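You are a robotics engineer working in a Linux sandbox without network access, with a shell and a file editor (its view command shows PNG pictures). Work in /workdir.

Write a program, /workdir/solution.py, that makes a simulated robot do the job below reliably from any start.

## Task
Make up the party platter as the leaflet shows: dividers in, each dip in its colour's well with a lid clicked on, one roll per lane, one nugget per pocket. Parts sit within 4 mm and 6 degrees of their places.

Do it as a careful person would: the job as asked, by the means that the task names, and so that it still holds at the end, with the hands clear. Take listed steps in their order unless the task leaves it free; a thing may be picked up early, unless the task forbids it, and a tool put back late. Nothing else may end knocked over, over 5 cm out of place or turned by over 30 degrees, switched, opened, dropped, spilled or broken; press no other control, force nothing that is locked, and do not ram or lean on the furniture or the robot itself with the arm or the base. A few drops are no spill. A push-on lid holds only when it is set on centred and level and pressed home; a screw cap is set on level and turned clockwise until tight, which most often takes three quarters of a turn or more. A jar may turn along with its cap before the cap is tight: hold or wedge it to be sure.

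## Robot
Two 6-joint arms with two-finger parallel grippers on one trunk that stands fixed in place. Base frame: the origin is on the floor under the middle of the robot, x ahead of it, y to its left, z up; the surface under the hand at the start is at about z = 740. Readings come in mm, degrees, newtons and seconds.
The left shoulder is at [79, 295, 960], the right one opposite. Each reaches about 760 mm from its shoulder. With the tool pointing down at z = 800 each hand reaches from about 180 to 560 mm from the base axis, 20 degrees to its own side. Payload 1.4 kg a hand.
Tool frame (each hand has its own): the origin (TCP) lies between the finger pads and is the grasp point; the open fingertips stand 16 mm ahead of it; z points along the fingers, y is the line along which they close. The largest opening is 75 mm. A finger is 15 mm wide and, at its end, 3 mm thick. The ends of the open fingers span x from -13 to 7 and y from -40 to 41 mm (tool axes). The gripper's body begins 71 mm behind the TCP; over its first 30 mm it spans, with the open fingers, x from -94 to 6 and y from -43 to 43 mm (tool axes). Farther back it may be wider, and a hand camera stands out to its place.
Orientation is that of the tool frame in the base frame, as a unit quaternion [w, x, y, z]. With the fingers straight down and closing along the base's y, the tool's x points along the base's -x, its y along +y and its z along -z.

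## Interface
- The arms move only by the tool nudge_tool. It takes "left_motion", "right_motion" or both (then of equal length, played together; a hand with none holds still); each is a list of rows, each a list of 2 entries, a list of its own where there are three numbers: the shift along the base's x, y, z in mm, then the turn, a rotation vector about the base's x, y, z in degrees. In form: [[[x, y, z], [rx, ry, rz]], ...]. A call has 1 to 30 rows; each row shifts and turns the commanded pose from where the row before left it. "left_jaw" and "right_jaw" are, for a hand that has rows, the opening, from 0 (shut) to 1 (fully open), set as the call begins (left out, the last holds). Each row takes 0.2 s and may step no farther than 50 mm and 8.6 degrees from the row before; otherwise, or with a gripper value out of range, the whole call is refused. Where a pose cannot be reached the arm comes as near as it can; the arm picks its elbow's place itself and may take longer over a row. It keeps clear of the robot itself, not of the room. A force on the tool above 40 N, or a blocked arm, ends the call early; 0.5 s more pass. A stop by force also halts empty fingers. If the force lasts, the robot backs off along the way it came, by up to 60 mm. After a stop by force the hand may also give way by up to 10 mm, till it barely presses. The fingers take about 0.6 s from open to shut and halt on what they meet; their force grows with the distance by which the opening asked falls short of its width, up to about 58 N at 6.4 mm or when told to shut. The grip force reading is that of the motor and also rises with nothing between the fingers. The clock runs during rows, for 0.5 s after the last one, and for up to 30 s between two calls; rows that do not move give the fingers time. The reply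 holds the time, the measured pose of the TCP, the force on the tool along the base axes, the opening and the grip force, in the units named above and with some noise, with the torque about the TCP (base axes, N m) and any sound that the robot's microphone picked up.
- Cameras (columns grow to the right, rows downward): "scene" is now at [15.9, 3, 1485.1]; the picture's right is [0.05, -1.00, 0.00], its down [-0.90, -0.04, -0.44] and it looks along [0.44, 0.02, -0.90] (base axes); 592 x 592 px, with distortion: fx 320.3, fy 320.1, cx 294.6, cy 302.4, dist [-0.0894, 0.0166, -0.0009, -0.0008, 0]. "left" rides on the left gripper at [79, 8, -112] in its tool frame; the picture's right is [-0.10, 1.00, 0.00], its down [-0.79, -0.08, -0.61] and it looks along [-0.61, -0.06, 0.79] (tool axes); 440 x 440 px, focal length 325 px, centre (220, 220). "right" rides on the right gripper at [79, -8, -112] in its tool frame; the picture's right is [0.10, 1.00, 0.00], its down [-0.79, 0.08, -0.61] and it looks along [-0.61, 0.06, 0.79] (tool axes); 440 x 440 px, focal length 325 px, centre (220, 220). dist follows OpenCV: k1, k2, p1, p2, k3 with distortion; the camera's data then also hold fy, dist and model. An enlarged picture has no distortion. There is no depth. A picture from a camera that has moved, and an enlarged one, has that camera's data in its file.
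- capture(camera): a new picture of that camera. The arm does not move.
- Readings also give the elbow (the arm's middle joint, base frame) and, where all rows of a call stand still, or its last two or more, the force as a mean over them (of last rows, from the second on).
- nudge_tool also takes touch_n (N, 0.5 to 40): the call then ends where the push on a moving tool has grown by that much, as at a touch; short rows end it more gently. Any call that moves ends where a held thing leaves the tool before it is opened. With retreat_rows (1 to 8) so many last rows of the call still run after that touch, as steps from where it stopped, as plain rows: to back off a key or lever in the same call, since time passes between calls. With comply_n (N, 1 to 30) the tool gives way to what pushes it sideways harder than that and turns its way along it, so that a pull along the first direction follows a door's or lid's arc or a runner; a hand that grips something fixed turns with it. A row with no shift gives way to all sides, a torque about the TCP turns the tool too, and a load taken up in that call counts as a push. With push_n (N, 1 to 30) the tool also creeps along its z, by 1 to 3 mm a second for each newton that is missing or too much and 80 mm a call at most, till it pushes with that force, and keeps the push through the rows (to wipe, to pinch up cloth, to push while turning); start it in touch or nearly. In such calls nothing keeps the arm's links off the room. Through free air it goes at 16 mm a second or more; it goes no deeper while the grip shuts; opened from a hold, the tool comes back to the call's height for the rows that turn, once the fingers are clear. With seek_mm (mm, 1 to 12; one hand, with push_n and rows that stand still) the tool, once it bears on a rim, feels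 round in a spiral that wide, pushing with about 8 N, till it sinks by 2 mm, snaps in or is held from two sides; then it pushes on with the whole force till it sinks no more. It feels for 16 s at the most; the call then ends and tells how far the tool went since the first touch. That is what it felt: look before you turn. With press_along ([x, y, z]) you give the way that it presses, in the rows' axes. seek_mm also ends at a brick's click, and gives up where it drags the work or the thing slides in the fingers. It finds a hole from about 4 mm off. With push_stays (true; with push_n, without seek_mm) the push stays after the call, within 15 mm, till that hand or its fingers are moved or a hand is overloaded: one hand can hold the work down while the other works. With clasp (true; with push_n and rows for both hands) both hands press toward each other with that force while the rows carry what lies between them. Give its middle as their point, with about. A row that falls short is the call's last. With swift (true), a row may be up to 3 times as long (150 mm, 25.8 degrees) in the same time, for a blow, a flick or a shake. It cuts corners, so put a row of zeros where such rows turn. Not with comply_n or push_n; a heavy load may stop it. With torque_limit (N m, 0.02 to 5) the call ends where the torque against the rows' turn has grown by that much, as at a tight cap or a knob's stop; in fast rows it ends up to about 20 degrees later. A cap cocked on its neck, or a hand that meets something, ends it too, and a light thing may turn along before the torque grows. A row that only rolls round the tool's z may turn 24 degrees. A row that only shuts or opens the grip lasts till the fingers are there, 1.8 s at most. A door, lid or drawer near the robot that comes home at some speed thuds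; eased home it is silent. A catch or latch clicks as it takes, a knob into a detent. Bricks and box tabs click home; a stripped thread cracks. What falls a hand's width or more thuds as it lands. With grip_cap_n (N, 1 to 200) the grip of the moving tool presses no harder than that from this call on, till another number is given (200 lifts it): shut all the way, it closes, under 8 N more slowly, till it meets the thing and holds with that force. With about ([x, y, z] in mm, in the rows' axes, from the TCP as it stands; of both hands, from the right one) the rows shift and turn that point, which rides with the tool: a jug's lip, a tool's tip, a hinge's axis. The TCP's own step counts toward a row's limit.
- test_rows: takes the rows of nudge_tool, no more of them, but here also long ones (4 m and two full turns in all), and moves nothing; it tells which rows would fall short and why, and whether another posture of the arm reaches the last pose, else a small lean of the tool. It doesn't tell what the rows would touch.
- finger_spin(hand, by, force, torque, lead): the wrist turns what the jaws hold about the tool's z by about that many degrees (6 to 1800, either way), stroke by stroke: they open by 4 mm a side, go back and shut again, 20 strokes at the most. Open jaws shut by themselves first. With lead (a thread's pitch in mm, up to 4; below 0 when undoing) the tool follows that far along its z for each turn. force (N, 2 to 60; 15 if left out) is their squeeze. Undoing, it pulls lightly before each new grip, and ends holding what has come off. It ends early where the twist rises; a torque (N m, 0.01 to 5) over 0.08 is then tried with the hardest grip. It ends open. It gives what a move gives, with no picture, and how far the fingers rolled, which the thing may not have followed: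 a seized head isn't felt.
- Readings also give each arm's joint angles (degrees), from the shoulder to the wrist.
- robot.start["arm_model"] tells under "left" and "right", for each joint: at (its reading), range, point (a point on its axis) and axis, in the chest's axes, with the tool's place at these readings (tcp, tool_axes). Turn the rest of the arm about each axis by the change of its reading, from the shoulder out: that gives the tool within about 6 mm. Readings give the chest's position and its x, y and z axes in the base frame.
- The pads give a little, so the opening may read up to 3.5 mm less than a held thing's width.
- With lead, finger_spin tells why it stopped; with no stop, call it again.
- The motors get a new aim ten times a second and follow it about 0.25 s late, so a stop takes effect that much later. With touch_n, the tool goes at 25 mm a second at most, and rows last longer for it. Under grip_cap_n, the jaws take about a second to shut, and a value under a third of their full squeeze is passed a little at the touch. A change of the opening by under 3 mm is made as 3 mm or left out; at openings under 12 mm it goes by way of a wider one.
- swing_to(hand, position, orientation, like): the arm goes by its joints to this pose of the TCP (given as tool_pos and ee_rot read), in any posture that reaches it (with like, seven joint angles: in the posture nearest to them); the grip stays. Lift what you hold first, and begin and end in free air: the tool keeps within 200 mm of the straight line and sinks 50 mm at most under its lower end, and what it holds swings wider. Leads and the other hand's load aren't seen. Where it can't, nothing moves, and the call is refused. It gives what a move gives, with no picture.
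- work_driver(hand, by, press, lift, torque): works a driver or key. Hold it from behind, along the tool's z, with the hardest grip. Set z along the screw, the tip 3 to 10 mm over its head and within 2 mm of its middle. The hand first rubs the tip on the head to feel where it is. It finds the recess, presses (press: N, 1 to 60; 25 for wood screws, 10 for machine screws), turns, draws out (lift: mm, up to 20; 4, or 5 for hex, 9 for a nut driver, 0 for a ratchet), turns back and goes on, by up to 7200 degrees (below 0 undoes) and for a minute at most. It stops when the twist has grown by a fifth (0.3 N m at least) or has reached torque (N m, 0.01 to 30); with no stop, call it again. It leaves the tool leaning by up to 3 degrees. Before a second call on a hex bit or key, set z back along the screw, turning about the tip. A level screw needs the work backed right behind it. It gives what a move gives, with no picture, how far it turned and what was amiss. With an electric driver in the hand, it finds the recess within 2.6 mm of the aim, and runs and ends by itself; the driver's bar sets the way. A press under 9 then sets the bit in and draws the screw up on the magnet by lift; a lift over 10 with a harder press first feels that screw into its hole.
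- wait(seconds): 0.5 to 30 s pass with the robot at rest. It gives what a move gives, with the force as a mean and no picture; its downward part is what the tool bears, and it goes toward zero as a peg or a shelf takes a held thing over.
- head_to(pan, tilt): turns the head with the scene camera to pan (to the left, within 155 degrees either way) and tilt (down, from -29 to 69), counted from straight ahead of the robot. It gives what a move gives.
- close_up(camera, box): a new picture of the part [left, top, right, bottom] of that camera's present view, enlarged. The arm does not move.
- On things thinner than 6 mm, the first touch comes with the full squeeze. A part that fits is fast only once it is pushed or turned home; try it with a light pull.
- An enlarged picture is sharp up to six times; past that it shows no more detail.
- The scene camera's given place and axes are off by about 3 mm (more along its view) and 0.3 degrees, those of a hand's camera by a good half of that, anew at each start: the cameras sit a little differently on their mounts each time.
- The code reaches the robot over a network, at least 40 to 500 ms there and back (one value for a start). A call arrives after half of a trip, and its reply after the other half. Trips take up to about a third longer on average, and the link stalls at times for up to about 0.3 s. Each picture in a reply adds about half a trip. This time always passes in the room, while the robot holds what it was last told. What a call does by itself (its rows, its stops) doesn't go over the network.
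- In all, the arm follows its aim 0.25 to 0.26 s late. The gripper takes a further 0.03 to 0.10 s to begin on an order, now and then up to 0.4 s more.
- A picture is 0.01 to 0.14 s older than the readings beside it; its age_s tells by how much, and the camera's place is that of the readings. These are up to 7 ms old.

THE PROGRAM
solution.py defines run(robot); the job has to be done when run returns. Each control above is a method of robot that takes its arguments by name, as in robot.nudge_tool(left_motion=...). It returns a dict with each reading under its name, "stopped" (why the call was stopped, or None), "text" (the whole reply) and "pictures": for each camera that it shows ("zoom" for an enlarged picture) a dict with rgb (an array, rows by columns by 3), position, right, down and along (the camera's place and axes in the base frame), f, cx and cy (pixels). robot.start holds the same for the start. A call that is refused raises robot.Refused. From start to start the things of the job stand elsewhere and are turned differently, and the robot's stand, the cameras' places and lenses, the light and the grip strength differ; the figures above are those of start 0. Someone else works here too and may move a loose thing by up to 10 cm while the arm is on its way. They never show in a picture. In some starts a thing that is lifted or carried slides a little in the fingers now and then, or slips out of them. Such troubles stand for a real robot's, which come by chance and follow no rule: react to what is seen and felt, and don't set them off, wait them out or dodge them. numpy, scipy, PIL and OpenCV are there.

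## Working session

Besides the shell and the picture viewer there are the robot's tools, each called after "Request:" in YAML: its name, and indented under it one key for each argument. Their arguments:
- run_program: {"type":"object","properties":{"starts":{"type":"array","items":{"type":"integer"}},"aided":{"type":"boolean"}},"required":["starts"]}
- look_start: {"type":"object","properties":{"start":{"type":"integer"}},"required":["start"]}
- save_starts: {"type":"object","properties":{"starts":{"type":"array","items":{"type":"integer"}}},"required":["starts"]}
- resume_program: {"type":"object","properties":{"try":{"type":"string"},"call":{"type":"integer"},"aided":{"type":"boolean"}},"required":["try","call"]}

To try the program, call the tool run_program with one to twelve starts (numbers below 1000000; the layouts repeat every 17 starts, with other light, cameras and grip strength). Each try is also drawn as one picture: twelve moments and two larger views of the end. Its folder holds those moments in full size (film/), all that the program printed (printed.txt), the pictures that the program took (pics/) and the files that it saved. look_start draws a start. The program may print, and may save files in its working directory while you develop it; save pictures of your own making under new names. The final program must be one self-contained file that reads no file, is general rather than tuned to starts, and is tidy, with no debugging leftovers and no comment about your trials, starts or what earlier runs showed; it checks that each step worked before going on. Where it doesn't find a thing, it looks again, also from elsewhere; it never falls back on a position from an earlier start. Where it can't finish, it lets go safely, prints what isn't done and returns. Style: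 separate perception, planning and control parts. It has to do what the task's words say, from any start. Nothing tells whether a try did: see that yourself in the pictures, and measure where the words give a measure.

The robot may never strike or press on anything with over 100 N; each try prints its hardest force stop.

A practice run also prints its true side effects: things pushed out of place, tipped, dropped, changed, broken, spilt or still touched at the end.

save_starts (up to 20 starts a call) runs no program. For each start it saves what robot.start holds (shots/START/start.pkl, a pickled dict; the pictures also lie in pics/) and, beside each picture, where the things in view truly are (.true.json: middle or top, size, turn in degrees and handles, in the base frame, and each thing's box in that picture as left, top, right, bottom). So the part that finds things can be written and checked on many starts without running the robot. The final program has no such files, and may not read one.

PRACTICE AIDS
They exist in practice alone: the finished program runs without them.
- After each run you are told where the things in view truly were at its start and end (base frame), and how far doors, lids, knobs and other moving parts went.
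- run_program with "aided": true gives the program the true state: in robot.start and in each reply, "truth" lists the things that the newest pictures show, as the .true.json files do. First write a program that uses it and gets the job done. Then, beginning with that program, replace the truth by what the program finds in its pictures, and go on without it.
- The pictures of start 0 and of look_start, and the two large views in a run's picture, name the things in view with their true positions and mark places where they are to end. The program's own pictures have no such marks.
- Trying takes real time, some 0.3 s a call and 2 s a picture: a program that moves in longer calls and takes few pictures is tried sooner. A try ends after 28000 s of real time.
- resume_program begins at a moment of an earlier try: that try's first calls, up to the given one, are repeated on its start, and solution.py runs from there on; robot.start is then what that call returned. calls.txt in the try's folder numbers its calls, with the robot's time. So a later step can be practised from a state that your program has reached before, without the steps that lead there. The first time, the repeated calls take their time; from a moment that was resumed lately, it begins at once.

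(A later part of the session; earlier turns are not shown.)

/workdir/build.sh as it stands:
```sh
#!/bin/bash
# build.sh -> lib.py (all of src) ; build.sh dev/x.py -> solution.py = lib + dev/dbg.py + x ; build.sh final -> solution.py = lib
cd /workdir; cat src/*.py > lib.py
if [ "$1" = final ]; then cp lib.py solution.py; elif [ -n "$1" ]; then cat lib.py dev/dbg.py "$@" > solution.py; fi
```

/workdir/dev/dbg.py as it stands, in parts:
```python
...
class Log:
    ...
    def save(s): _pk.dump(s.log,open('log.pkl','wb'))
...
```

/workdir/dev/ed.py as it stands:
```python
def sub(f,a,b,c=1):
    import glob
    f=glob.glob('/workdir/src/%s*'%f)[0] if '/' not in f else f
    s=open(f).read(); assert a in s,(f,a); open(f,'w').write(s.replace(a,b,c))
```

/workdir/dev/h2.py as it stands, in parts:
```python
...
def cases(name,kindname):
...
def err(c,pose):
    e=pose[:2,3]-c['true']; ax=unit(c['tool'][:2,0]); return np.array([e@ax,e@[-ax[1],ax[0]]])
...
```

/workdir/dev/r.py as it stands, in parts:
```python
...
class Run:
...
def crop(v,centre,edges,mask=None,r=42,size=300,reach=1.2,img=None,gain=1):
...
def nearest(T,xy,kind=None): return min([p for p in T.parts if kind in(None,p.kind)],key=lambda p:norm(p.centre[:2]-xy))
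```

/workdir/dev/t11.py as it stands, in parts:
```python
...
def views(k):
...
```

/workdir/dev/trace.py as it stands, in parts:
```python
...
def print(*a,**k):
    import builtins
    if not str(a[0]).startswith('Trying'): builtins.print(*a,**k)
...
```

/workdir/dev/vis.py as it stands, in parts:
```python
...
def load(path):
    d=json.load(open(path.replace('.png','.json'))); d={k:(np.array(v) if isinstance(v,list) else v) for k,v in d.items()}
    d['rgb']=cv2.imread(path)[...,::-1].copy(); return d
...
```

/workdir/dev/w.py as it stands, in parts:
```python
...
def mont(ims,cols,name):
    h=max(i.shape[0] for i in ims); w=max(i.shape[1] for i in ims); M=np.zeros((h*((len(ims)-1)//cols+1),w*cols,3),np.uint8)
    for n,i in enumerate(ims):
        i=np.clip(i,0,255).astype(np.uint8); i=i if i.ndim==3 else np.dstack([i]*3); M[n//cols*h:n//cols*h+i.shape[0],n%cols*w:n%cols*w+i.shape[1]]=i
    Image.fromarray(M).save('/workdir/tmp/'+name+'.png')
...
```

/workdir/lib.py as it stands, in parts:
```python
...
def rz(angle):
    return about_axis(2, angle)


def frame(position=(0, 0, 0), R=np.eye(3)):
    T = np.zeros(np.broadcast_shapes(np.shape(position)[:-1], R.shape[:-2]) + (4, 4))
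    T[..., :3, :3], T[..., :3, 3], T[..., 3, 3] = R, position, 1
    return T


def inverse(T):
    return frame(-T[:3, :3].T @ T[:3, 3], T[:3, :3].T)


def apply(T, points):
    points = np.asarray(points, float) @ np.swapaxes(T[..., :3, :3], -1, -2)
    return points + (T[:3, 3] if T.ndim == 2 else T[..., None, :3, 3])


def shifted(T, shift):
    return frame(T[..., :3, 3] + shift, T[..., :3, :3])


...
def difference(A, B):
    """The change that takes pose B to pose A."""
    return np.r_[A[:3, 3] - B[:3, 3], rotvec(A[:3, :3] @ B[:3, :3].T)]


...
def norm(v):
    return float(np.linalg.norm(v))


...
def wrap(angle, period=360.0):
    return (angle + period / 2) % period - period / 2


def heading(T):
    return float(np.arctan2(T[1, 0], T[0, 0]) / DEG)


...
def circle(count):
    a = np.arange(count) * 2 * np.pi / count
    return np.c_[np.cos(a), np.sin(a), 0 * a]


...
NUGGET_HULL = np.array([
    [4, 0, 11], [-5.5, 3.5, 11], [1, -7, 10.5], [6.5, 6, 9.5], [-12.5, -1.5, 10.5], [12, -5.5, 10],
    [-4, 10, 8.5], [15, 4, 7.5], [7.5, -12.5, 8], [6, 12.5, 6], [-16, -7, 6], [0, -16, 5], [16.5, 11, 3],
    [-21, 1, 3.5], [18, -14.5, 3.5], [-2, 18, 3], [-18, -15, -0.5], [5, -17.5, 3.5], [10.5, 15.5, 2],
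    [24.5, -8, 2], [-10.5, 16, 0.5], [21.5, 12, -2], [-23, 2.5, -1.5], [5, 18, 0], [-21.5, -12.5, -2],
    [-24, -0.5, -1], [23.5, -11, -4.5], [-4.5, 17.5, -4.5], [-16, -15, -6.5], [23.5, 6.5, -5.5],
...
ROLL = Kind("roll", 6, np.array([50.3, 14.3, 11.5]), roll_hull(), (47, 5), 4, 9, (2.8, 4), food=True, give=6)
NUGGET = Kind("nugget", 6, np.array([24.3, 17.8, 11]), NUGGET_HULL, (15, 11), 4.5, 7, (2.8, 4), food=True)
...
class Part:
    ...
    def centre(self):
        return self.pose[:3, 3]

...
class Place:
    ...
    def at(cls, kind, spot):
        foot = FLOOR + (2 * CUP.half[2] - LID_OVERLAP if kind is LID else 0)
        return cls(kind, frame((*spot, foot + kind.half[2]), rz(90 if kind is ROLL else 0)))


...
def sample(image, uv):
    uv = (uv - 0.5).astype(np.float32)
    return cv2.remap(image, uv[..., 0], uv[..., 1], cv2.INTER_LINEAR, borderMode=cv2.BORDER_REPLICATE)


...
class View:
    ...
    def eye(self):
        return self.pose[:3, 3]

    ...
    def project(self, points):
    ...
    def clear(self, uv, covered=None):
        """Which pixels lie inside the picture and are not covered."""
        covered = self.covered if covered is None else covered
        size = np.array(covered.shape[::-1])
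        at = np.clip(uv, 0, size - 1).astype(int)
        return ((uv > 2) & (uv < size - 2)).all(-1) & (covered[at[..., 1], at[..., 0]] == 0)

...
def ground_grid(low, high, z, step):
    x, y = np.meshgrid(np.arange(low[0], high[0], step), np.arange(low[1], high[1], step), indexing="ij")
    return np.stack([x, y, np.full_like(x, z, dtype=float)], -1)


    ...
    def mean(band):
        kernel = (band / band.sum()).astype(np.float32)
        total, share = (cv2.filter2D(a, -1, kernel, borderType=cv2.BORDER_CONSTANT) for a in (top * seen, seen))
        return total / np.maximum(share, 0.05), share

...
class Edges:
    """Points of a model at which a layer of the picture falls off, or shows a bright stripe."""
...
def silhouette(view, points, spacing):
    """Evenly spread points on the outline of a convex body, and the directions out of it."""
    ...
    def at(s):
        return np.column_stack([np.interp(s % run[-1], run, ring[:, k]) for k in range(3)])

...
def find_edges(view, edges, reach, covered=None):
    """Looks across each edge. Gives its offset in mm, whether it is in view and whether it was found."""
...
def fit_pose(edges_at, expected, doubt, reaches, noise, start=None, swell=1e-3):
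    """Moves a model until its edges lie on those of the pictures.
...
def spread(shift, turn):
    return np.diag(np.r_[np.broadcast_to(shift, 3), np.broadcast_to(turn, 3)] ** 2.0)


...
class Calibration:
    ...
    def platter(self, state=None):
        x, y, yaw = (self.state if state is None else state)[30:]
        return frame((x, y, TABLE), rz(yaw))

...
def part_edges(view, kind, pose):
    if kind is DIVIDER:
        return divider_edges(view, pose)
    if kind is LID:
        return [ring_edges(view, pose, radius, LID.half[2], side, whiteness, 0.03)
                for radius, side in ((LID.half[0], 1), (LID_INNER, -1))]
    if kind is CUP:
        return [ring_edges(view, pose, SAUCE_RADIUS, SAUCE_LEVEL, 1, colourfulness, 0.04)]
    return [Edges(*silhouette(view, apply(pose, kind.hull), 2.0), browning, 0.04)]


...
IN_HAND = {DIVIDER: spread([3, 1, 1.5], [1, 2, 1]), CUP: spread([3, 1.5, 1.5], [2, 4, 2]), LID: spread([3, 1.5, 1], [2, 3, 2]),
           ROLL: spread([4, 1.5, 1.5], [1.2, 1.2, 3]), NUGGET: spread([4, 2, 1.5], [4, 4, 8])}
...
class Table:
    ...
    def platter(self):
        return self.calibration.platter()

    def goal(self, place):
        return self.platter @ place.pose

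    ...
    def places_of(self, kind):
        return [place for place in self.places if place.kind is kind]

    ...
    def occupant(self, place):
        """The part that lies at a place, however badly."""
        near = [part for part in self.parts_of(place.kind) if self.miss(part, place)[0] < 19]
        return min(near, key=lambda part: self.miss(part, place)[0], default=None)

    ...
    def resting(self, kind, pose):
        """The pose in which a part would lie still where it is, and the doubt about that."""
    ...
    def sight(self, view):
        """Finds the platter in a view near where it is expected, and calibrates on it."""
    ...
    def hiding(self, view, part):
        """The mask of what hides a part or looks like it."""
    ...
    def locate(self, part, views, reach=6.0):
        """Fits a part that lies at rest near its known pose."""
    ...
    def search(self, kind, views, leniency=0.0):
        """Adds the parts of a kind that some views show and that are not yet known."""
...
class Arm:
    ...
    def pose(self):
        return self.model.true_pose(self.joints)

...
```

```bash
cd /workdir/dev && cat > n2.py <<'E'
from r import *
S=pickle.load(open('/workdir/tmp/nug.pkl','rb'))
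def fit(s,kind,noise=0.8,start=None,swell=.7):
    v=s['v']; e,d=s['rest']; f=None
    for reach in (7,3.5):
        f=fit_pose(lambda P:[(v,x,v.covered) for x in part_edges(v,kind,P)],e if f is None else frame(np.r_[f.pose[:2,3],e[2,3]],rz(heading(f.pose))),d,np.geomspace(reach,min(reach,2.5*noise),4),noise,None if f is None else f.pose,swell)
    return f
def best(s,kind,**k):
    fs=[]
    for turn in (0,180):
        t=dict(s); t['rest']=(s['rest'][0]@frame(R=rz(turn)),s['rest'][1]); fs.append(fit(t,kind,**k))
    return fs
if __name__=='__main__':
    rows=[]
    for s in S:
        fs=best(s,NUGGET); k=int(fs[1].share>fs[0].share); f=fs[k]; s['flip']=k; s['fit']=f.pose
        e=apply(inverse(s['true']@frame(R=rz(180*k))),s['v'].eye)
        rows.append((np.degrees(np.arctan2(e[1],e[0])),np.degrees(np.arcsin(e[2]/norm(e))),norm(e),wrap(heading(f.pose)-heading(s['true']),180),f.share,k,s['onp'],fs[1-k].share,heading(s['true'])))
    rows=np.array(rows); pickle.dump(S,open('/workdir/tmp/nug.pkl','wb'))
    print('flips',rows[:,5].sum(),'true yaw range',rows[:,8].min(),rows[:,8].max())
    for a in range(-180,180,30):
        m=abs(wrap(rows[:,0]-a))<15
        if m.any(): print(a,m.sum(),'elev %.0f..%.0f'%(rows[m,1].min(),rows[m,1].max()),'err %.1f +- %.1f'%(rows[m,3].mean(),rows[m,3].std()),'share %.2f other %.2f'%(rows[m,4].mean(),rows[m,7].mean()))
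    for noise in (0.8,1.2,1.6):
        E=[]
        for s in S:
            t=dict(s); t['rest']=(s['rest'][0]@frame(R=rz(180*s['flip']+np.random.randn()*3)),s['rest'][1]); E.append(wrap(heading(fit(t,NUGGET,noise).pose)-heading(s['true']),180))
        E=np.array(E); print(noise,E.mean(),E.std(),np.percentile(abs(E),[50,90,99]))
E
python3 n2.py
```

```text
flips 7.0 true yaw range -180.0 180.0
-180 56 elev 17..67 err -1.3 +- 4.8 share 0.87 other 0.66
-150 3 elev 30..60 err 1.1 +- 0.7 share 0.91 other 0.65
-120 13 elev 38..80 err 0.2 +- 1.9 share 0.95 other 0.69
-90 13 elev 29..70 err 0.2 +- 0.9 share 0.91 other 0.64
-60 1 elev 52..52 err 3.6 +- 0.0 share 0.93 other 0.71
-30 25 elev 41..62 err -2.0 +- 1.3 share 0.91 other 0.72
0 53 elev 18..71 err -0.3 +- 3.0 share 0.88 other 0.67
30 1 elev 58..58 err 0.2 +- 0.0 share 0.97 other 0.74
60 20 elev 22..72 err -0.1 +- 1.0 share 0.94 other 0.75
90 9 elev 18..73 err -1.2 +- 3.2 share 0.92 other 0.79
120 1 elev 36..36 err 3.8 +- 0.0 share 0.86 other 0.71
150 7 elev 31..53 err -1.5 +- 2.7 share 0.90 other 0.64
0.8 -0.8060486083458449 3.1613618866074047 [  1.2   4.2  14.4]
1.2 -0.6904275502971964 2.990678216811487 [  1.2   3.9  14.7]
1.6 -0.6905185250352076 2.8402099791630118 [  1.2   3.5  14.0]
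```

```bash
cd /workdir/dev && cat > n3.py <<'E'
from n2 import *
from scipy.spatial import ConvexHull
H=ConvexHull(NUGGET_HULL).equations
g=ground_grid((-26,-20),(26,20),0,0.25); up=H[H[:,2]>0.01]
g[...,2]=np.min(-(g[...,None,0]*up[:,0]+g[...,None,1]*up[:,1]+up[:,3])/up[:,2],-1).clip(0,12)
acc={}
for s in S:
    if s['flip']: continue
    e=apply(inverse(s['true']),s['v'].eye); az=np.degrees(np.arctan2(e[1],e[0])); el=np.degrees(np.arcsin(e[2]/norm(e)))
    s['az'],s['el'],s['d']=az,el,norm(e)
    if el<42 or norm(e)>260: continue
    P=frame(s['fit'][:3,3],s['true'][:3,:3]); im=sample(s['v'].rgb,s['v'].project(apply(P,g.reshape(-1,3))).reshape(*g.shape[:2],2))
    acc.setdefault((s['run'],int(round(az/90))%4),[]).append(im/im[60:150,50:110].mean()*110)
for k in acc: print(k,len(acc[k]))
mont([cv2.resize(np.mean(acc[k],0),None,fx=1.3,fy=1.3) for k in sorted(acc)],8,'a')
for a in (0,180):
    E=np.array([(wrap(heading(s['fit'])-heading(s['true']),180),s['el'],s['d'],s['onp']) for s in S if not s['flip'] and abs(wrap(s['az']-a))<20 and s['el']>40]); E=E[E[:,1].argsort()]
    print(a,' '.join('%.0f:%.1f%s'%(e[1],e[0],'p' if e[3] else '') for e in E))
E
python3 n3.py
```

```text
('017_start7', 0) 1
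('017_start8', 0) 22
('017_start8', 1) 9
('017_start8', 2) 14
('017_start8', 3) 3
('023_start7', 2) 26
('023_start7', 1) 1
('023_start7', 0) 30
0 42:-0.1p 42:1.1 43:1.3 43:0.9 44:1.4p 48:-2.2p 48:-0.3p 48:-0.3p 49:-1.1p 49:2.3p 49:-0.6p 49:2.8p 49:2.6p 50:-1.1p 57:0.6 57:-1.5p 57:-0.5 57:-0.6p 57:-1.1p 57:-0.6p 58:0.2 58:-1.5p 58:-2.1 58:-1.2p 58:-0.9p 58:-1.9 58:-0.3p 59:-1.4 59:-1.2 59:-1.6 59:-0.9p 65:-0.6p 66:-0.5p 70:0.0p 70:-0.6 71:-0.6
180 40:0.6 42:-1.8p 42:-1.9p 42:6.2p 42:5.2p 42:-0.9 43:-0.4 43:-5.2p 44:0.0 44:-4.1p 45:-2.7p 47:-7.8p 49:-14.1p 49:-5.1p 49:-1.1p 50:0.8 50:0.2 53:1.8p 56:-3.9p 57:3.1p 57:-3.5p 57:-2.6p 59:-2.7p 59:-3.1p 59:-4.1p 59:-3.8p 60:-3.2p 62:-3.1p 64:-2.2p 65:0.2 65:-1.4p 66:-0.5p 66:0.7 66:2.3p 66:-1.2p 66:-0.9p 66:0.1 66:1.0 66:-2.5p 67:-1.7p
```

View /workdir/tmp/a.png

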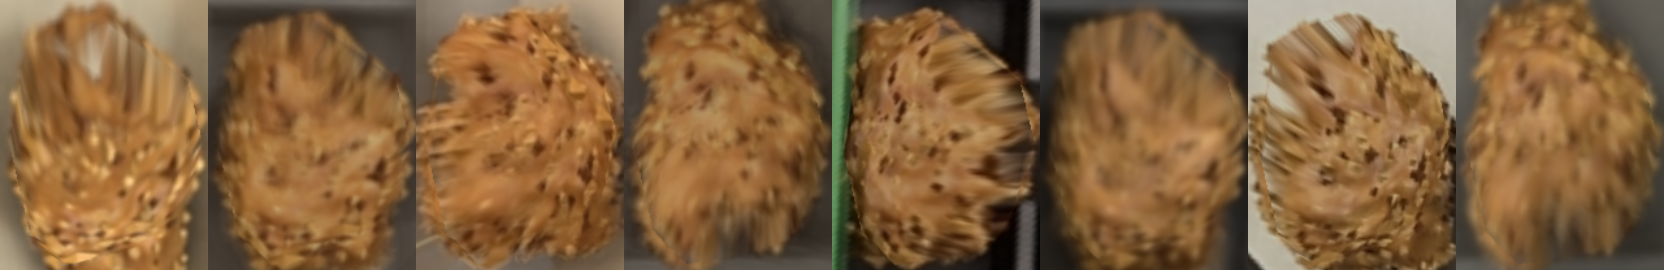

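```bash
cd /workdir/dev && cat > n4.py <<'E'
from n2 import *
import lib
for s in S:
    e=apply(inverse(s['true']),s['v'].eye); s['az']=np.degrees(np.arctan2(e[1],e[0])); s['el']=np.degrees(np.arcsin(e[2]/norm(e))); s['d']=norm(e)
G=[s for s in S if not s['flip'] and s['el']>33]
def evalu(H,label,noise=0.8):
    K=replace(NUGGET,hull=H); rng=np.random.default_rng(0); E=[];Sh=[];X=[]
    for s in G:
        t=dict(s); t['rest']=(s['rest'][0]@frame(R=rz(rng.normal()*3)),s['rest'][1]); f=fit(t,K,noise); E.append(wrap(heading(f.pose)-heading(s['true']),180)); Sh.append(f.share); X.append(apply(inverse(s['true']),f.pose[:3,3]))
    E=np.array(E); X=np.array(X); az=np.array([s['az'] for s in G]); p=np.array([s['onp'] for s in G])
    print(label,'all %.1f'%E.std(),'share %.2f'%np.mean(Sh),*['az%d: %.1f+-%.1f pos %s'%(a,E[m].mean(),E[m].std(),X[m].mean(0)[:2]) for a in (0,180) for m in [(abs(wrap(az-a))<35)&p]],'max',np.sort(abs(E))[-4:])
def refit(H,iters=8,reg=0.15):
    H=H.astype(float).copy(); H0=H.copy(); P=[frame(np.r_[s['fit'][:2,3],s['rest'][0][2,3]],s['true'][:3,:3]) for s in G]; nv=len(H)
    for it in range(iters):
        A=np.eye(3*nv)*reg; b=(H0-H).ravel()*reg*0.3; blocks=[]
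        for s,T in zip(G,P):
            v=s['v']; W=apply(T,H); pts,m=silhouette(v,W,1.5); o,vis,f=find_edges(v,Edges(pts,m,browning,0.04),3,v.covered)
            ring=cv2.convexHull(v.project(W).astype(np.float32),returnPoints=False)[:,0]; a,c=W[ring],W[np.roll(ring,-1)]
            t=np.clip(((pts[:,None]-a)*(c-a)).sum(-1)/((c-a)**2).sum(-1),0,1); k=np.linalg.norm(a+t[...,None]*(c-a)-pts[:,None],axis=-1).argmin(1); t=t[np.arange(len(k)),k]
            ml=m@T[:3,:3]; J=np.zeros((len(pts),nv,3)); J[np.arange(len(k)),ring[k]]+=ml*(1-t)[:,None]; J[np.arange(len(k)),np.roll(ring,-1)[k]]+=ml*t[:,None]
            J=J.reshape(len(pts),-1)[f]; L=np.c_[m[f,:2],np.ones(f.sum())]; o=o[f]; w=(2 if s['onp'] else 1)/(1+(o/1.6)**2)
            pr=np.diag([1,1,0])*(4 if s['onp'] else .3)+np.diag([0,0,30.]); aw=np.r_[s['true'][:2,3]-T[:2,3],0]
            D=np.linalg.inv(L.T@(L*w[:,None])+pr); B=J.T@(L*w[:,None]); r=L.T@(w*o)+pr@aw
            A+=J.T@(J*w[:,None])-B@D@B.T; b+=J.T@(w*o)-B@D@r; blocks.append((D,B,r))
        dH=np.linalg.solve(A+np.eye(3*nv)*8,b); H+=dH.reshape(-1,3)
        P=[shifted(T,np.r_[(D@(r-B.T@dH))[:2],0]) for T,(D,B,r) in zip(P,blocks)]
    return H
if __name__=='__main__':
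    evalu(NUGGET_HULL,'old'); evalu(NUGGET_HULL,'old1.3',1.3)
    H=refit(NUGGET_HULL); print(abs(H-NUGGET_HULL).max(),np.ptp(H,axis=0)); evalu(H,'new'); evalu(H,'new1.3',1.3); np.save('../tmp/H.npy',H)
E
python3 n4.py
```

```text
old all 2.6 share 0.91 az0: -0.9+-1.6 pos [-0.6  0.7] az180: -2.5+-3.3 pos [ 1.2 -0.8] max [  6.0   7.9  14.5  19.1]
old1.3 all 2.2 share 0.98 az0: -0.8+-1.5 pos [-0.5  0.7] az180: -2.2+-2.0 pos [ 1.0 -0.8] max [  4.6   4.7   7.1  18.6]
3.0397082195675775 [ 49.6  38.4  23.3]
new all 2.0 share 0.96 az0: 0.3+-1.0 pos [-0.0  0.5] az180: -0.2+-2.4 pos [ 0.1 -0.8] max [  5.7   8.5   8.5  15.4]
new1.3 all 1.9 share 0.99 az0: 0.3+-1.0 pos [-0.0  0.5] az180: -0.3+-2.3 pos [-0.0 -0.8] max [  3.4   7.9   8.1  14.9]
```

```bash
cd /workdir/dev && cat > n5.py <<'E'
from n4 import *
H=np.load('../tmp/H.npy'); K=replace(NUGGET,hull=H); rng=np.random.default_rng(0); R=[]
for s in G:
    t=dict(s); t['rest']=(s['rest'][0]@frame(R=rz(rng.normal()*3)),s['rest'][1]); f=fit(t,K,1.0); R.append((wrap(heading(f.pose)-heading(s['true']),180),f,s))
R.sort(key=lambda r:-abs(r[0])); ims=[]
for e,f,s in R[:6]:
    print(s['run'],s['n'],'%.1f'%e,f.matched,f.visible,'az %.0f el %.0f d %.0f'%(s['az'],s['el'],s['d']),s['true'][:3,3],f.pose[:3,3]); ims.append(crop(s['v'],f.pose[:3,3],part_edges(s['v'],K,f.pose),s['v'].covered,38,260))
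mont(ims,6,'a')
E
python3 n5.py
```

```text
017_start7 498 -15.0 24 69 az -10 el 40 d 188 [ 350.0  217.0  759.0] [ 348.0  200.4  772.5]
017_start8 1184 8.6 26 29 az 179 el 42 d 242 [478.0 -43.0 757.0] [479.1 -45.4 757.0]
017_start8 1067 8.4 28 28 az 178 el 42 d 244 [ 401.0 -101.0  757.0] [ 402.4 -103.0  757.0]
017_start8 1251 4.8 46 46 az -74 el 52 d 252 [400.0 -43.0 757.0] [399.8 -44.5 757.0]
017_start8 499 3.0 69 70 az -116 el 38 d 312 [ 633.0  299.0  751.0] [ 631.2  301.0  751.0]
023_start7 768 2.9 66 68 az -177 el 44 d 180 [ 302.0  225.0  759.0] [ 297.5  221.9  758.9]
```

```bash
cd /workdir/dev && cat > n6.py <<'E'
from n4 import *
from scipy.spatial import ConvexHull
G[:]=[s for s in G if not (s['run']=='017_start7' and s['n']==498) and s['v'].clear(s['v'].project(part_edges(s['v'],NUGGET,s['fit'])[0].points)).mean()>.6]
print(len(G)); D=circle(24)[:12]
print('old',np.ptp(D@NUGGET_HULL.T,axis=1))
for reg in (1,6,20):
    H=refit(NUGGET_HULL,8,reg); H=np.round(H*2)/2; H=H[np.sort(ConvexHull(H).vertices)]
    print(reg,len(H),np.ptp(D@H.T,axis=1),H.min(0),H.max(0)); evalu(H,'new',0.8); np.save('../tmp/H%d.npy'%reg,H)
E
python3 n6.py
```

```text
166
old [ 48.5  48.4  50.5  49.1  44.9  38.2  35.5  36.8  40.7  43.1  47.7  49.2]
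1 43 [ 49.5  50.1  51.7  49.9  45.1  39.4  38.0  39.6  43.0  43.5  48.4  50.4] [-24.0 -18.5 -11.5] [ 25.5  19.5  11.5]
new all 1.5 share 0.96 az0: -0.3+-1.1 pos [-0.2  0.5] az180: -1.2+-1.1 pos [ 0.1 -0.8] max [ 3.2  3.6  3.7  5.3]
6 42 [ 49.5  50.1  51.7  49.9  45.1  39.4  38.0  40.1  43.4  43.8  48.9  50.9] [-24.0 -18.5 -11.5] [ 25.5  19.5  11.5]
new all 1.6 share 0.96 az0: -0.2+-1.0 pos [-0.1  0.6] az180: -1.2+-1.3 pos [-0.1 -0.8] max [ 3.6  3.8  5.1  6.0]
20 42 [ 49.5  49.6  51.6  50.2  45.5  39.4  38.0  39.5  42.8  43.8  48.4  50.4] [-24.5 -18.5 -11.5] [ 25.0  19.5  11.5]
new all 1.6 share 0.96 az0: -0.6+-1.0 pos [-0.2  0.6] az180: -1.9+-1.4 pos [ 0.1 -0.8] max [ 4.0  4.2  5.2  6.5]
```

```bash
cd /workdir/dev && cat > n7.py <<'E'
from n4 import *
from scipy.spatial import ConvexHull
from ed import *
import textwrap,re
G[:]=[s for s in G if not (s['run']=='017_start7' and s['n']==498) and s['v'].clear(s['v'].project(part_edges(s['v'],NUGGET,s['fit'])[0].points)).mean()>.6]
H=refit(NUGGET_HULL,14,.15); H=np.round(H*2)/2; H=H[np.sort(ConvexHull(H).vertices)]; evalu(H,'new',0.8); D=circle(24)[:12]
print(len(H),H.min(0),H.max(0),np.ptp(D@(H*[.98,.93,.96]).T,axis=1))
txt=', '.join('[%g,_%g,_%g]'%tuple(p+0.0) for p in H); txt='\n'.join('    '+l for l in textwrap.wrap(txt,112,break_on_hyphens=False)).replace('_',' ')
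f='/workdir/src/30_parts.py'; s=open(f).read()
s=re.sub(r'NUGGET_HULL = np.array\(\[.*?\]\]\)',lambda m:'# A nugget as it is seen, crumbs and all.\nNUGGET_OUTLINE = np.array([\n'+txt+'])\nNUGGET_HULL = NUGGET_OUTLINE * [0.98, 0.93, 0.96]',s,flags=re.S); open(f,'w').write(s)
sub('55','''    return [Edges(*silhouette(view, apply(pose, kind.hull), 2.0), browning, 0.04)]''','''    outline = NUGGET_OUTLINE if kind is NUGGET else kind.hull
    return [Edges(*silhouette(view, apply(pose, outline), 2.0), browning, 0.04)]''')
E
python3 n7.py; sed -n 50,68p ../src/30_parts.py; cd ..; ./build.sh; cd dev; cat > n8.py <<'E'
from h2 import *
C=[c for n in sys.argv[1:] for c in cases(n,'nugget')]
print('prior',np.array([err(c,c['arm'].pose@c['taken']) for c in C]).T)
for dz in (1.5,.8,3):
  for sw in (.7,.15):
    E=[];S=[]
    for c in C:
        A=np.kron(np.eye(2),c['tool'][:3,:3])
        f=fit_pose(lambda P:[(c['v'],e,c['mask']) for e in part_edges(c['v'],NUGGET,P)],c['part'].pose,A@spread([4,2,dz],[4,4,8])@A.T,np.geomspace(7,2,4),.8,None,sw)
        E.append(err(c,f.pose)); S.append(f.share)
    print(dz,sw,np.array(E)[:,0],'lat %.1f'%np.std(np.array(E)[:,1]),'share %.2f'%np.mean(S))
print([re.search(r' t(-?\d+) ',c['desc']).group(1) for c in C])
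E
python3 n8.py 023
```

```text
new all 1.5 share 0.96 az0: -0.2+-0.9 pos [-0.1  0.6] az180: -1.1+-1.4 pos [ 0.1 -0.7] max [ 3.5  3.5  5.4  6.2]
43 [-24.0 -19.0 -11.5] [ 25.5  19.5  11.5] [ 48.5  48.7  50.0  48.2  43.5  36.8  35.8  37.1  40.5  42.2  47.4  49.4]
def lathe(*rings):
    return np.vstack([circle(16) * radius + UP * z for radius, z in rings])


def roll_hull():
    section = circle(16)[:, :2]
    section = section / (abs(section) ** 2.4).sum(1, keepdims=True) ** (1 / 2.4) * [14.2, 11.4]
    return np.vstack([np.c_[np.full(16, x), section * size]
                      for x, size in ((-49.8, 0.75), (-45.3, 1), (45.3, 1), (49.8, 0.75))])


# A nugget as it is seen, crumbs and all.
NUGGET_OUTLINE = np.array([
    [4, 0, 11], [-5.5, 3.5, 11], [1, -7, 10.5], [6.5, 6, 9.5], [-13, -1.5, 11.5], [12, -5.5, 10], [-4.5, 11, 9.5],
    [15, 4, 7.5], [7.5, -13, 9], [6.5, 13, 6.5], [-14.5, -7.5, 9], [0.5, -17.5, 6.5], [16.5, 11.5, 4],
    [-20.5, 4, 4], [18.5, -16, 4.5], [-1, 19.5, 3.5], [-17.5, -15.5, 2], [7.5, -18.5, 3], [10.5, 17, 3],
    [25.5, -9, 3], [-9, 17.5, 2.5], [23, 12.5, -1], [-23.5, 3.5, -3], [6.5, 18.5, 2], [-22, -13, 0], [-24, 0, 1],
    [23.5, -11, -7], [-5, 18, -3], [-15.5, -14.5, -10], [23, 9, -8], [5.5, -19, -2], [-22.5, -6.5, -9],
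    [24, -10, -8.5], [-9.5, 16, -4.5], [-3.5, -16, -8.5], [21.5, 14.5, -7], [-23, 3, -9], [15, -16, -6],
prior [[ 1.9  0.6  4.3  0.6  4.2  1.0 -0.1  1.3  0.3  0.5  0.1  3.9  1.1 -0.6]
 [ 2.8  0.9  1.5  0.2  1.5 -0.5 -0.6  0.4 -0.4 -1.9  0.4  0.7 -1.1 -2.1]]
1.5 0.7 [ 2.5  1.2  4.2  1.5  4.1  3.4  3.1  2.2  1.0  2.2  0.4  4.0  2.6 -0.9] lat 1.2 share 0.89
1.5 0.15 [ 2.5  1.2  4.4  1.9  4.1  3.5  2.9  2.1  0.9  2.2  0.0  3.9  2.1 -0.7] lat 1.4 share 0.89
0.8 0.7 [ 2.7  1.2  4.4  1.5  4.1  3.4  3.2  2.2  1.0  2.4  0.4  4.0  2.8 -0.8] lat 1.2 share 0.90
0.8 0.15 [ 2.6  1.2  4.4  1.7  4.0  3.7  3.2  2.2  1.0  2.4  0.2  4.0  2.3 -0.6] lat 1.3 share 0.89
3 0.7 [ 1.8  1.3  3.0  1.6  4.1  3.2  2.5  2.0  0.9  1.9  0.1  3.8  2.0 -1.3] lat 1.1 share 0.88
3 0.15 [ 3.0  1.3  2.2  2.1  4.1  3.2  2.4  2.0  0.8  1.9 -0.4  3.8  1.4 -1.0] lat 1.2 share 0.89
['30', '10', '30', '0', '42', '0', '0', '30', '10', '10', '10', '30', '0', '30']
```

```bash
cd /workdir && awk '/MOVE/{p=($0~/nugget|roll/)} p' runs/023*/out.txt | grep "MOVE\|seen\|held\|put" | sed 's/ (.*ERR/ ERR/; s/#[0-9]* //; s/ c[0-9.]* y/ y/; s/ tilt.*//' | awk '/MOVE/{printf "\n%s %s %s %s",$3,$4,$5,$6; next} /seen/{sub(/.*ERR/,""); printf " |seen%s",$0; next} /held/{sub(/.*ERR/,""); printf " |held%s",$0; next} {sub(/.*ERR/,""); printf " |put%s",$0}' | sed 's/yaw /y/g; s/  */ /g'
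```

```text
l roll(349,343)->(563,50) y0 t-20 |seen [-2.6 -1.9 -0.6] y0 |held [-0.4 -0.5 -2.7] y1 |put [-0.0 -1.4 -0.8] y0
l roll(464,343)->(523,50) y0 t-10 |seen [-1.1 -0.2 -0.6] y1 |held [ 0.1 -1.7 -1.6] y-0 |put [ 0.2 -1.0 -0.9] y-0
l roll(408,339)->(483,51) y180 t10 |seen [-0.8 1.4 -0.6] y0 |held [-0.2 1.4 -1.0] y-0 |put [-0.8 -0.8 -0.7] y-0
l roll(484,48)->(482,51) y180 t10 |seen [-1.2 -1.3 -0.7] y-0 |held [-1.1 1.7 -1.2] y0 |put [-1.3 -1.8 -0.7] y-0
l roll(482,49)->(482,52) y180 t10 |seen [-1.4 -2.1 -0.7] y-0 |held [-0.3 1.7 -0.1] y1 |put [-1.0 -1.4 -0.7] y-0
l roll(291,338)->(442,52) y180 t0 |seen [-0.9 2.6 -0.6] y0 |held [-1.7 0.4 0.5] y-1 |put [-0.7 -1.8 -0.9] y0
l roll(442,49)->(442,52) y180 t10 |seen [-0.6 -0.8 -0.8] y0 |held [-1.2 2.2 0.5] y-1 |put [-1.4 -1.4 -0.7] y1
l roll(443,49)->(443,53) y180 t0 |seen [-1.2 -2.0 -0.8] y0 |held [-0.4 2.6 0.7] y-1 |put [-0.7 -1.8 -0.8] y-0
l roll(536,376)->(403,53) y180 t0 |seen [-0.4 1.6 -0.0] y-0 |held [ 0.1 0.2 -0.4] y1 |put [-1.2 -1.4 -0.8] y1
l roll(625,334)->(375,300)* y180 t40 |seen [-3.0 0.1 -1.0] y-0 |held [-4.1 -0.5 -2.9] y-0 |put [-7.3 -0.3 -0.6] y0
l roll(372,297)->(364,54) y180 t0 |seen [-2.1 0.4 -0.6] y0 |held [ 0.1 -0.1 0.4] y1 |put [-1.2 -1.5 -0.7] y1
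r nugget(292,208)->(537,-189) y180 t30 |seen [-4.4 -2.2 -0.0] y1 |held [-2.5 -0.1 0.4] y0 |put [ 1.0 0.0 0.2] y2
r nugget(542,-189)->(537,-190) y180 t10 |seen [ 1.3 0.1 0.1] y-0 |held [-0.5 -1.5 0.5] y-1 |put [ 1.0 -0.2 0.2] y-1
r nugget(345,214)->(459,-189) y180 t30 |seen [-5.2 -2.0 -0.0] y1 |held [-2.2 -0.8 0.9] y-0 |put [ 1.1 -1.2 0.2] y0
r nugget(463,-190)->(459,-189) y180 t0 |seen [ 0.9 -1.1 0.1] y-0 |held [-0.6 -1.3 0.9] y-2 |put [ 1.1 -0.3 0.1] y-1
r nugget(402,206)->(381,-188) y0 t42 |seen [-4.7 -1.8 0.0] y0 |held [-2.6 -0.7 1.3] y-1 |put [ 1.2 -0.9 0.2] y-0
r nugget(385,-188)->(381,-188) y0 t0 |seen [ 1.6 -0.8 0.1] y2 |held [-0.2 -1.4 0.9] y1 |put [ 1.5 -0.9 0.1] y-2
r nugget(384,-188)->(381,-188) y0 t0 |seen [ 1.5 -1.0 0.1] y-2 |held [-0.2 -1.7 1.0] y1 |put [ 1.5 -1.5 0.1] y-1
l nugget(462,198)->(300,225)* y0 t0 |seen [-1.5 -0.7 -0.0] y0 |held [-0.9 -0.1 -0.0] y1 |put [-1.5 -0.5 -0.0] y1
r nugget(300,224)->(538,-132) y0 t30 |seen [-4.4 -2.5 0.0] y-0 |held [-2.8 -2.3 -0.0] y-1 |put [ 0.2 -1.6 0.2] y-5
r nugget(541,-132)->(537,-132) y0 t10 |seen [ 0.1 -0.8 0.1] y1 |held [-0.6 -1.7 -1.1] y1 |put [ 1.2 -1.2 0.2] y-3
r nugget(538,-134)->(538,-132) y0 t10 |seen [ 1.5 -1.2 0.2] y-3 |held [-0.9 -0.0 0.0] y2 |put [ 0.4 -0.1 0.1] y-4
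r nugget(540,-132)->(538,-132) y0 t10 |seen [ 0.4 -0.1 0.1] y-4 |held [-0.6 0.4 -0.6] y-1 |put [ 1.9 0.2 0.1] y-3
l nugget(522,206)->(300,225)* y0 t0 |seen [-1.2 -0.7 -0.0] y1 |held [-1.1 -0.6 0.8] y0 |put [-1.5 -0.1 0.0] y0
r nugget(300,224)->(460,-130) y0 t30 |seen [-5.0 -3.0 0.0] y-1 |held [-3.0 -0.9 2.0] y1 |put [ 1.9 -0.9 0.2] y-4
r nugget(464,-130)->(460,-131) y0 t0 |seen [ 1.2 -0.6 0.1] y-1 |held [-1.2 -0.8 1.0] y0 |put [ 0.6 -1.1 0.1] y-2
l nugget(596,229)->(381,-129) y0 t30 |seen [-1.7 -0.4 0.0] y-1 |held [-1.5 -0.8 0.9] y2 |put [ 0.9 -0.6 0.1] y-3
l roll(401,52)->(403,54) y180 t0 |seen [-1.6 -2.3 -0.8] y1 |held [-1.2 0.5 0.4] y-0 |put [-0.9 -1.3 -0.8] y0
```

```bash
cd /workdir/dev && cat > n9.py <<'E'
from h2 import *
C=[c for n in sys.argv[1:] for c in cases(n,'roll')]
print([(c['arm'].gap,re.search(r' t(-?\d+) ',c['desc']).group(1)) for c in C]); ims=[]
for give,nx,nz in((1,0,0),(1,.3,0),(1,.3,.3),(1,.4,0),(1,.4,.4),(2,.4,0),(0,.3,.3),(1,.5,.5)):
    E=[];S=[]
    for c in C:
        a=(28.4-c['arm'].gap-give)/28.4; sh=replace(ROLL,hull=ROLL.hull*[1+nx*a,1-a,1+nz*a])
        A=np.kron(np.eye(2),c['tool'][:3,:3])
        f=fit_pose(lambda P:[(c['v'],e,c['mask']) for e in part_edges(c['v'],sh,P)],c['part'].pose,A@IN_HAND[ROLL]@A.T,np.geomspace(7,2,4),.8,None,.7)
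        E.append(err(c,f.pose)); S.append(f.share)
        if (give,nx,nz)==(1,.3,0) and len(ims)<4: ims.append(crop(c['v'],f.pose[:3,3],part_edges(c['v'],sh,f.pose),c['mask'],62,380))
    E=np.array(E); print(give,nx,nz,E[:,0],'share %.3f'%np.mean(S))
mont(ims,4,'a')
E
python3 n9.py 023
```

```text
[(23.8, '-20'), (22.6, '-10'), (23.8, '10'), (23.0, '10'), (24.6, '10'), (24.6, '0'), (23.8, '10'), (23.0, '0'), (23.0, '0'), (22.2, '0'), (25.0, '0')]
1 0 0 [-1.2  1.0  2.8  3.1  2.6  3.2  2.8  2.8  2.6  2.6  1.5] share 0.964
1 0.3 0 [-2.3 -1.4  1.1  1.0  1.4  1.8  1.0  0.7  0.3  0.1  0.3] share 0.932
1 0.3 0.3 [-2.4 -1.5  1.0  0.9  1.3  1.8  1.0  0.6  0.3  0.1  0.2] share 0.921
1 0.4 0 [-2.6 -2.2  0.5  0.5  0.9  1.4  0.5 -0.1 -0.4 -0.8 -0.2] share 0.920
1 0.4 0.4 [-2.6 -2.2  0.4  0.3  0.8  1.4  0.4 -0.2 -0.5 -0.9 -0.2] share 0.914
2 0.4 0 [-2.0 -1.2  1.4  1.3  1.7  2.4  1.3  0.9  0.6  0.1  0.7] share 0.953
0 0.3 0.3 [-2.8 -2.2  0.3  0.3  0.4  0.9  0.3 -0.1 -0.5 -0.7 -0.6] share 0.905
1 0.5 0.5 [-3.1 -3.1 -0.2 -0.5  0.4  0.8 -0.2 -1.0 -1.3 -1.7 -0.6] share 0.890
```

View /workdir/tmp/a.png

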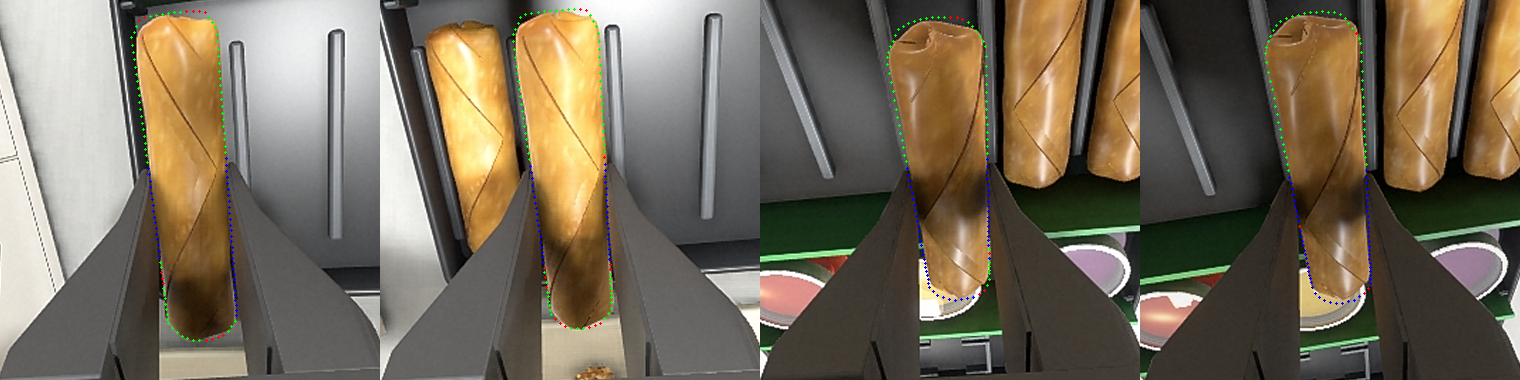

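```bash
cd /workdir/dev && cat > n9.py <<'E'
from h2 import *
C=[c for n in sys.argv[1:] for c in cases(n,'roll')]; ims=[]
for c in C:
    a=(28.4-c['arm'].gap-1)/28.4; sh=replace(ROLL,hull=ROLL.hull*[1,1-a,1]); A=np.kron(np.eye(2),c['tool'][:3,:3]); out=[]
    for mask in (c['mask'],c['v'].covered):
        f=fit_pose(lambda P:[(c['v'],e,mask) for e in part_edges(c['v'],sh,P)],c['part'].pose,A@IN_HAND[ROLL]@A.T,np.geomspace(7,2,4),.8,None,.7)
        out+=[A.T@difference(f.pose,c['part'].pose)]
    print(c['n'],'view moved',A.T@difference(c['tool'],c['arm'].pose),'fit-prior',*out)
    if c is C[3] or c is C[7]:
        ims.append(crop(c['v'],c['part'].centre,part_edges(c['v'],sh,c['part'].pose),c['v'].covered,62,440))
        R=Run(sys.argv[1]); n=min(k for k in R.views if k>c['n'] and R.views[k][1]=='left'); T,v,_=R.at(n); T.sight(v); p=nearest(T,c['part'].centre[:2],ROLL); f=T.locate(p,[v]); ims.append(crop(v,p.centre,part_edges(v,ROLL,f.pose),T.hiding(v,p),62,440))
mont(ims,4,'a')
E
python3 n9.py 023
```

```text
298 view moved [-0.4 -1.1  0.0  0.1 -0.1 -0.1] fit-prior [-1.3 -0.1  1.4 -0.0  0.8 -0.4] [-1.3 -0.1  1.4 -0.0  0.8 -0.4]
324 view moved [ 0.8 -0.9  0.1  0.0  0.1  0.1] fit-prior [ 0.6 -0.4  1.3 -0.1  0.9 -0.1] [ 0.6 -0.4  1.3 -0.1  0.9 -0.1]
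350 view moved [-0.8  0.6 -0.2  0.1 -0.2  0.1] fit-prior [ 1.0  0.3 -0.2  0.1 -0.3  0.7] [ 1.0  0.4  0.3 -0.0  0.2  0.5]
374 view moved [-1.1  0.3  0.1  0.1 -0.2  0.1] fit-prior [ 4.2  0.4  0.5 -0.0  0.3 -0.3] [ 4.1  0.4  0.3 -0.1 -0.1 -0.2]
400 view moved [-1.0 -0.0  0.1  0.1 -0.2  0.1] fit-prior [ 4.1  0.7  0.5 -0.1  0.4 -1.0] [ 3.8  0.2  0.5 -0.1  0.2 -0.3]
425 view moved [-0.6  0.6 -0.7  0.1 -0.1 -0.0] fit-prior [ 0.1  0.0  0.2  0.1 -0.1  0.6] [ 0.2 -0.1  0.5  0.1  0.4  0.8]
450 view moved [-0.8  0.1  0.2  0.2 -0.1  0.0] fit-prior [ 3.4 -0.2 -0.9  0.3 -1.5  1.1] [ 3.4 -0.2 -1.0  0.3 -1.7  1.0]
475 view moved [-0.4 -0.3 -0.3  0.2 -0.0  0.0] fit-prior [ 3.9 -0.2 -0.5  0.1 -0.9  1.0] [ 3.8 -0.2 -0.3  0.1 -0.7  1.0]
501 view moved [-0.6  0.6 -0.2  0.1 -0.1 -0.1] fit-prior [ 0.6  0.6 -0.0  0.1  0.0 -1.1] [ 0.6  0.6 -0.2  0.1 -0.2 -0.9]
553 view moved [-0.9  0.3 -0.4  0.1 -0.0 -0.1] fit-prior [ 0.3  0.7 -0.3 -0.0  0.1 -1.2] [ 0.3  0.6  0.2 -0.0  0.6 -1.0]
988 view moved [-1.1 -0.1 -0.9  0.1 -0.2 -0.0] fit-prior [ 2.8 -0.4 -0.0 -0.0  0.0 -0.2] [ 2.8 -0.5  0.5 -0.0  0.6  0.1]
```

View /workdir/tmp/a.png

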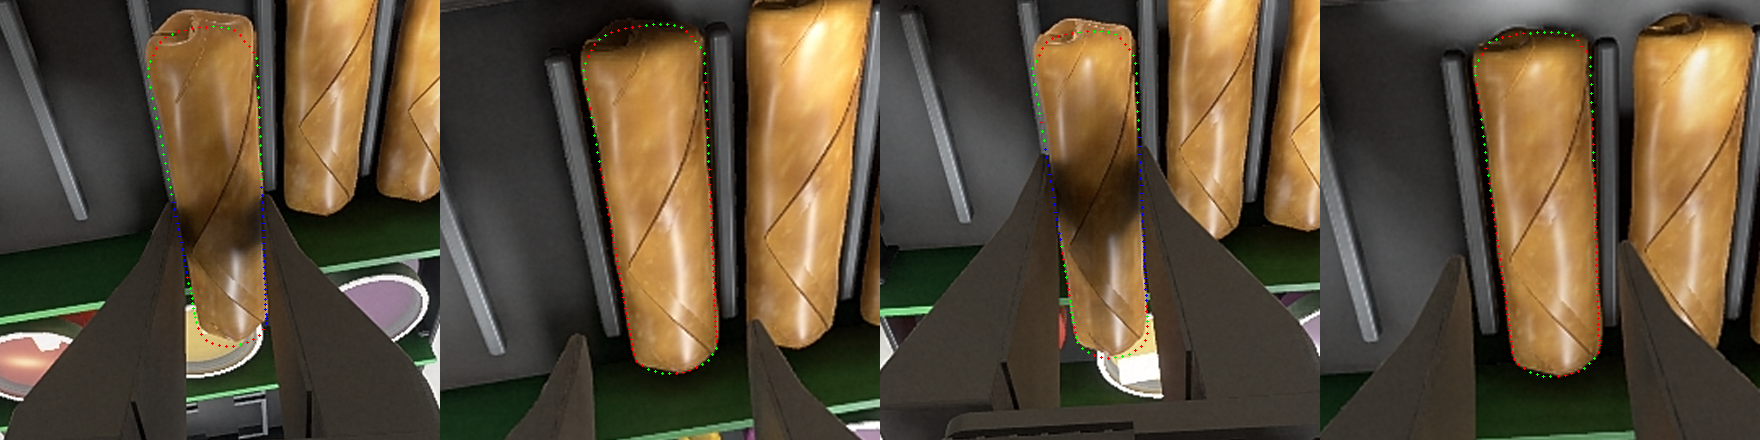

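```bash
cd /workdir/dev && cat > n10.py <<'E'
from h2 import *
import lib
R=Run('023'); C=cases('023','roll')
n=max(k for k in R.views if R.views[k][1]=='scene')-2
T,v,_=R.at(n); print(n,T.sight(v)); ref={}
for i,pl in enumerate(T.places_of(ROLL)):
    f=T.locate(T.occupant(pl),[v]); ref[i]=apply(inverse(T.goal(pl)),f.pose[:3,3])[0]
tr=next(o['truth'] for _,_,o in R.log[::-1] if o.get('truth') and any('platter' in t['name'] for t in o['truth']) and sum('roll' in t['name'] for t in o['truth'])==6)
P=[t for t in tr if 'platter' in t['name']][0]; print(P['centre'],P['yaw'],T.platter[:3,3],heading(T.platter))
print('scene',np.array(list(ref.values())),'truth',np.array(sorted([apply(inverse(frame(P['centre'],T.platter[:3,:3])),t['centre'])[:2]-[0,106] for t in tr if 'roll' in t['name']],key=lambda p:-p[0]))[:,1])
# hand views of settled rolls
V=[]
for k in sorted(R.views):
    if R.views[k][1]!='left' or not 300<k<570: continue
    T,v,arms=R.at(k)
    if not T.sight(v): continue
    for i,pl in enumerate(T.places_of(ROLL)):
        p=T.occupant(pl); last={0:309,1:335,2:410,3:486,4:1e9,5:567}[i]
        if p and k>=last and p.centre[2]<762 and abs(apply(inverse(v.pose),p.centre)[0])<60 and v.clear(v.project(p.corners)).mean()>.7: V.append((k,i,T,v,p,pl,T.hiding(v,p)))
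print([(x[0],x[1]) for x in V])
def hull(e,s,inner):
    sec=circle(16)[:,:2]; sec=sec/(abs(sec)**2.4).sum(1,keepdims=True)**(1/2.4)*[14.2,11.4]
    return np.vstack([np.c_[np.full(16,x),sec*z] for x,z in((-e,s),(-inner,1),(inner,1),(e,s))])
B=lib.browning
for top in (9,.45,.35):
  lay=(lambda top:(lambda v:np.minimum(B(v),top)))(top)
  for e,s,inner in((49.8,.75,45.3),(50.6,.85,47),(51.3,.85,47)):
    H=hull(e,s,inner); ed=lambda v,H,P:Edges(*silhouette(v,apply(P,H),2.0),lay,0.04)
    E=[];S=[]
    for k,i,T,v,p,pl,m in V:
        f=fit_pose(lambda P:[(v,ed(v,H,P),m)],*T.resting(ROLL,p.pose),np.geomspace(6,2,4),.8,None,.7); E.append((apply(inverse(T.goal(pl)),f.pose[:3,3])[0]-ref[i])*np.sign(v.eye[1]-p.centre[1])); S.append(f.share)
    F=[]
    for c in C:
        a=(28.4-c['arm'].gap-1)/28.4; A=np.kron(np.eye(2),c['tool'][:3,:3])
        f=fit_pose(lambda P:[(c['v'],ed(c['v'],H*[1,1-a,1],P),c['mask'])],c['part'].pose,A@IN_HAND[ROLL]@A.T,np.geomspace(7,2,4),.8,None,.7); F.append(err(c,f.pose)[0])
    print(top,e,'rest',np.array(E),'%.2f'%np.mean(S),'hand',np.array(F))
E
python3 n10.py
```

```text
1001 True
[462.0, -52.0, 755.0] -91.0 [460.9 -52.8 740.0] -0.9150064481285394
scene [-0.7 -0.4 -2.7 -2.8  0.4 -1.3] truth [-0.4 -0.0 -2.7 -2.3  0.1 -1.6]
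[(309, 0), (335, 1), (350, 1), (360, 1), (374, 1), (400, 1), (410, 1), (410, 2), (425, 2), (438, 2), (450, 2), (460, 2), (486, 3), (567, 5)]
9 49.8 rest [-1.2 -1.3  1.6  0.7  2.5  2.8  1.9  0.3  0.4  0.4  1.1  0.6 -0.4 -0.8] 0.96 hand [-1.2  1.0  2.8  3.1  2.6  3.2  2.8  2.8  2.6  2.6  1.5]
9 50.6 rest [-1.4 -2.3  5.5 -0.3  5.5  5.6  4.6 -0.3 -0.9 -1.3  0.3 -0.5 -1.1 -1.4] 0.92 hand [-1.8 -0.0  1.4  1.7  1.3  1.9  1.3  1.4  1.1  1.0 -0.1]
9 51.3 rest [-3.4 -3.3  6.0 -1.3  6.2  6.1  5.3 -0.7 -1.6 -2.0 -0.1 -1.7 -1.6 -1.9] 0.92 hand [-2.1 -0.7  0.8  1.1  0.5  1.3  0.7  0.7  0.4  0.5 -0.7]
0.45 49.8 rest [-1.1 -1.2  2.0  0.7  2.3  2.1  1.6  0.7  0.4  0.7  1.0  0.5 -0.7 -1.0] 0.94 hand [-1.3  1.0  2.7  3.1  2.5  3.3  2.7  2.8  2.6  2.6  1.5]
0.45 50.6 rest [-1.3 -2.2  1.5 -0.2  5.4  5.4  4.5 -0.0 -1.0 -0.5  0.2 -0.5 -1.4 -1.5] 0.91 hand [-1.8  0.0  1.4  1.7  1.3  2.0  1.3  1.3  1.1  1.0 -0.1]
0.45 51.3 rest [-1.7 -3.1  5.6 -1.2  5.8  5.7  5.0 -0.5 -1.6 -1.9 -0.4 -1.6 -2.0 -2.0] 0.90 hand [-2.1 -0.7  0.8  1.1  0.6  1.4  0.6  0.7  0.4  0.4 -0.8]
0.35 49.8 rest [-1.1 -1.3  2.0  0.9  2.3  1.7  1.7  0.3  0.6  0.7  0.9  0.4  0.2 -1.1] 0.85 hand [-1.2  1.1  2.7  3.0  2.5  3.3  2.6  2.7  2.5  2.6  1.5]
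0.35 50.6 rest [-1.2 -2.2 -0.7 -0.4  5.5  5.8  4.4 -0.8 -1.0 -1.4 -1.0 -0.9  3.6 -2.2] 0.82 hand [-1.8  0.1  1.3  1.7  1.2  2.0  1.2  1.3  0.9  1.0 -0.3]
0.35 51.3 rest [-1.4 -2.8  6.1 -1.6  6.0  6.0  5.0 -1.4 -1.7 -2.1 -1.2 -1.6  4.2 -2.9] 0.82 hand [-2.2 -0.7  0.7  1.1  0.6  1.3  0.6  0.6  0.3  0.5 -0.8]
```

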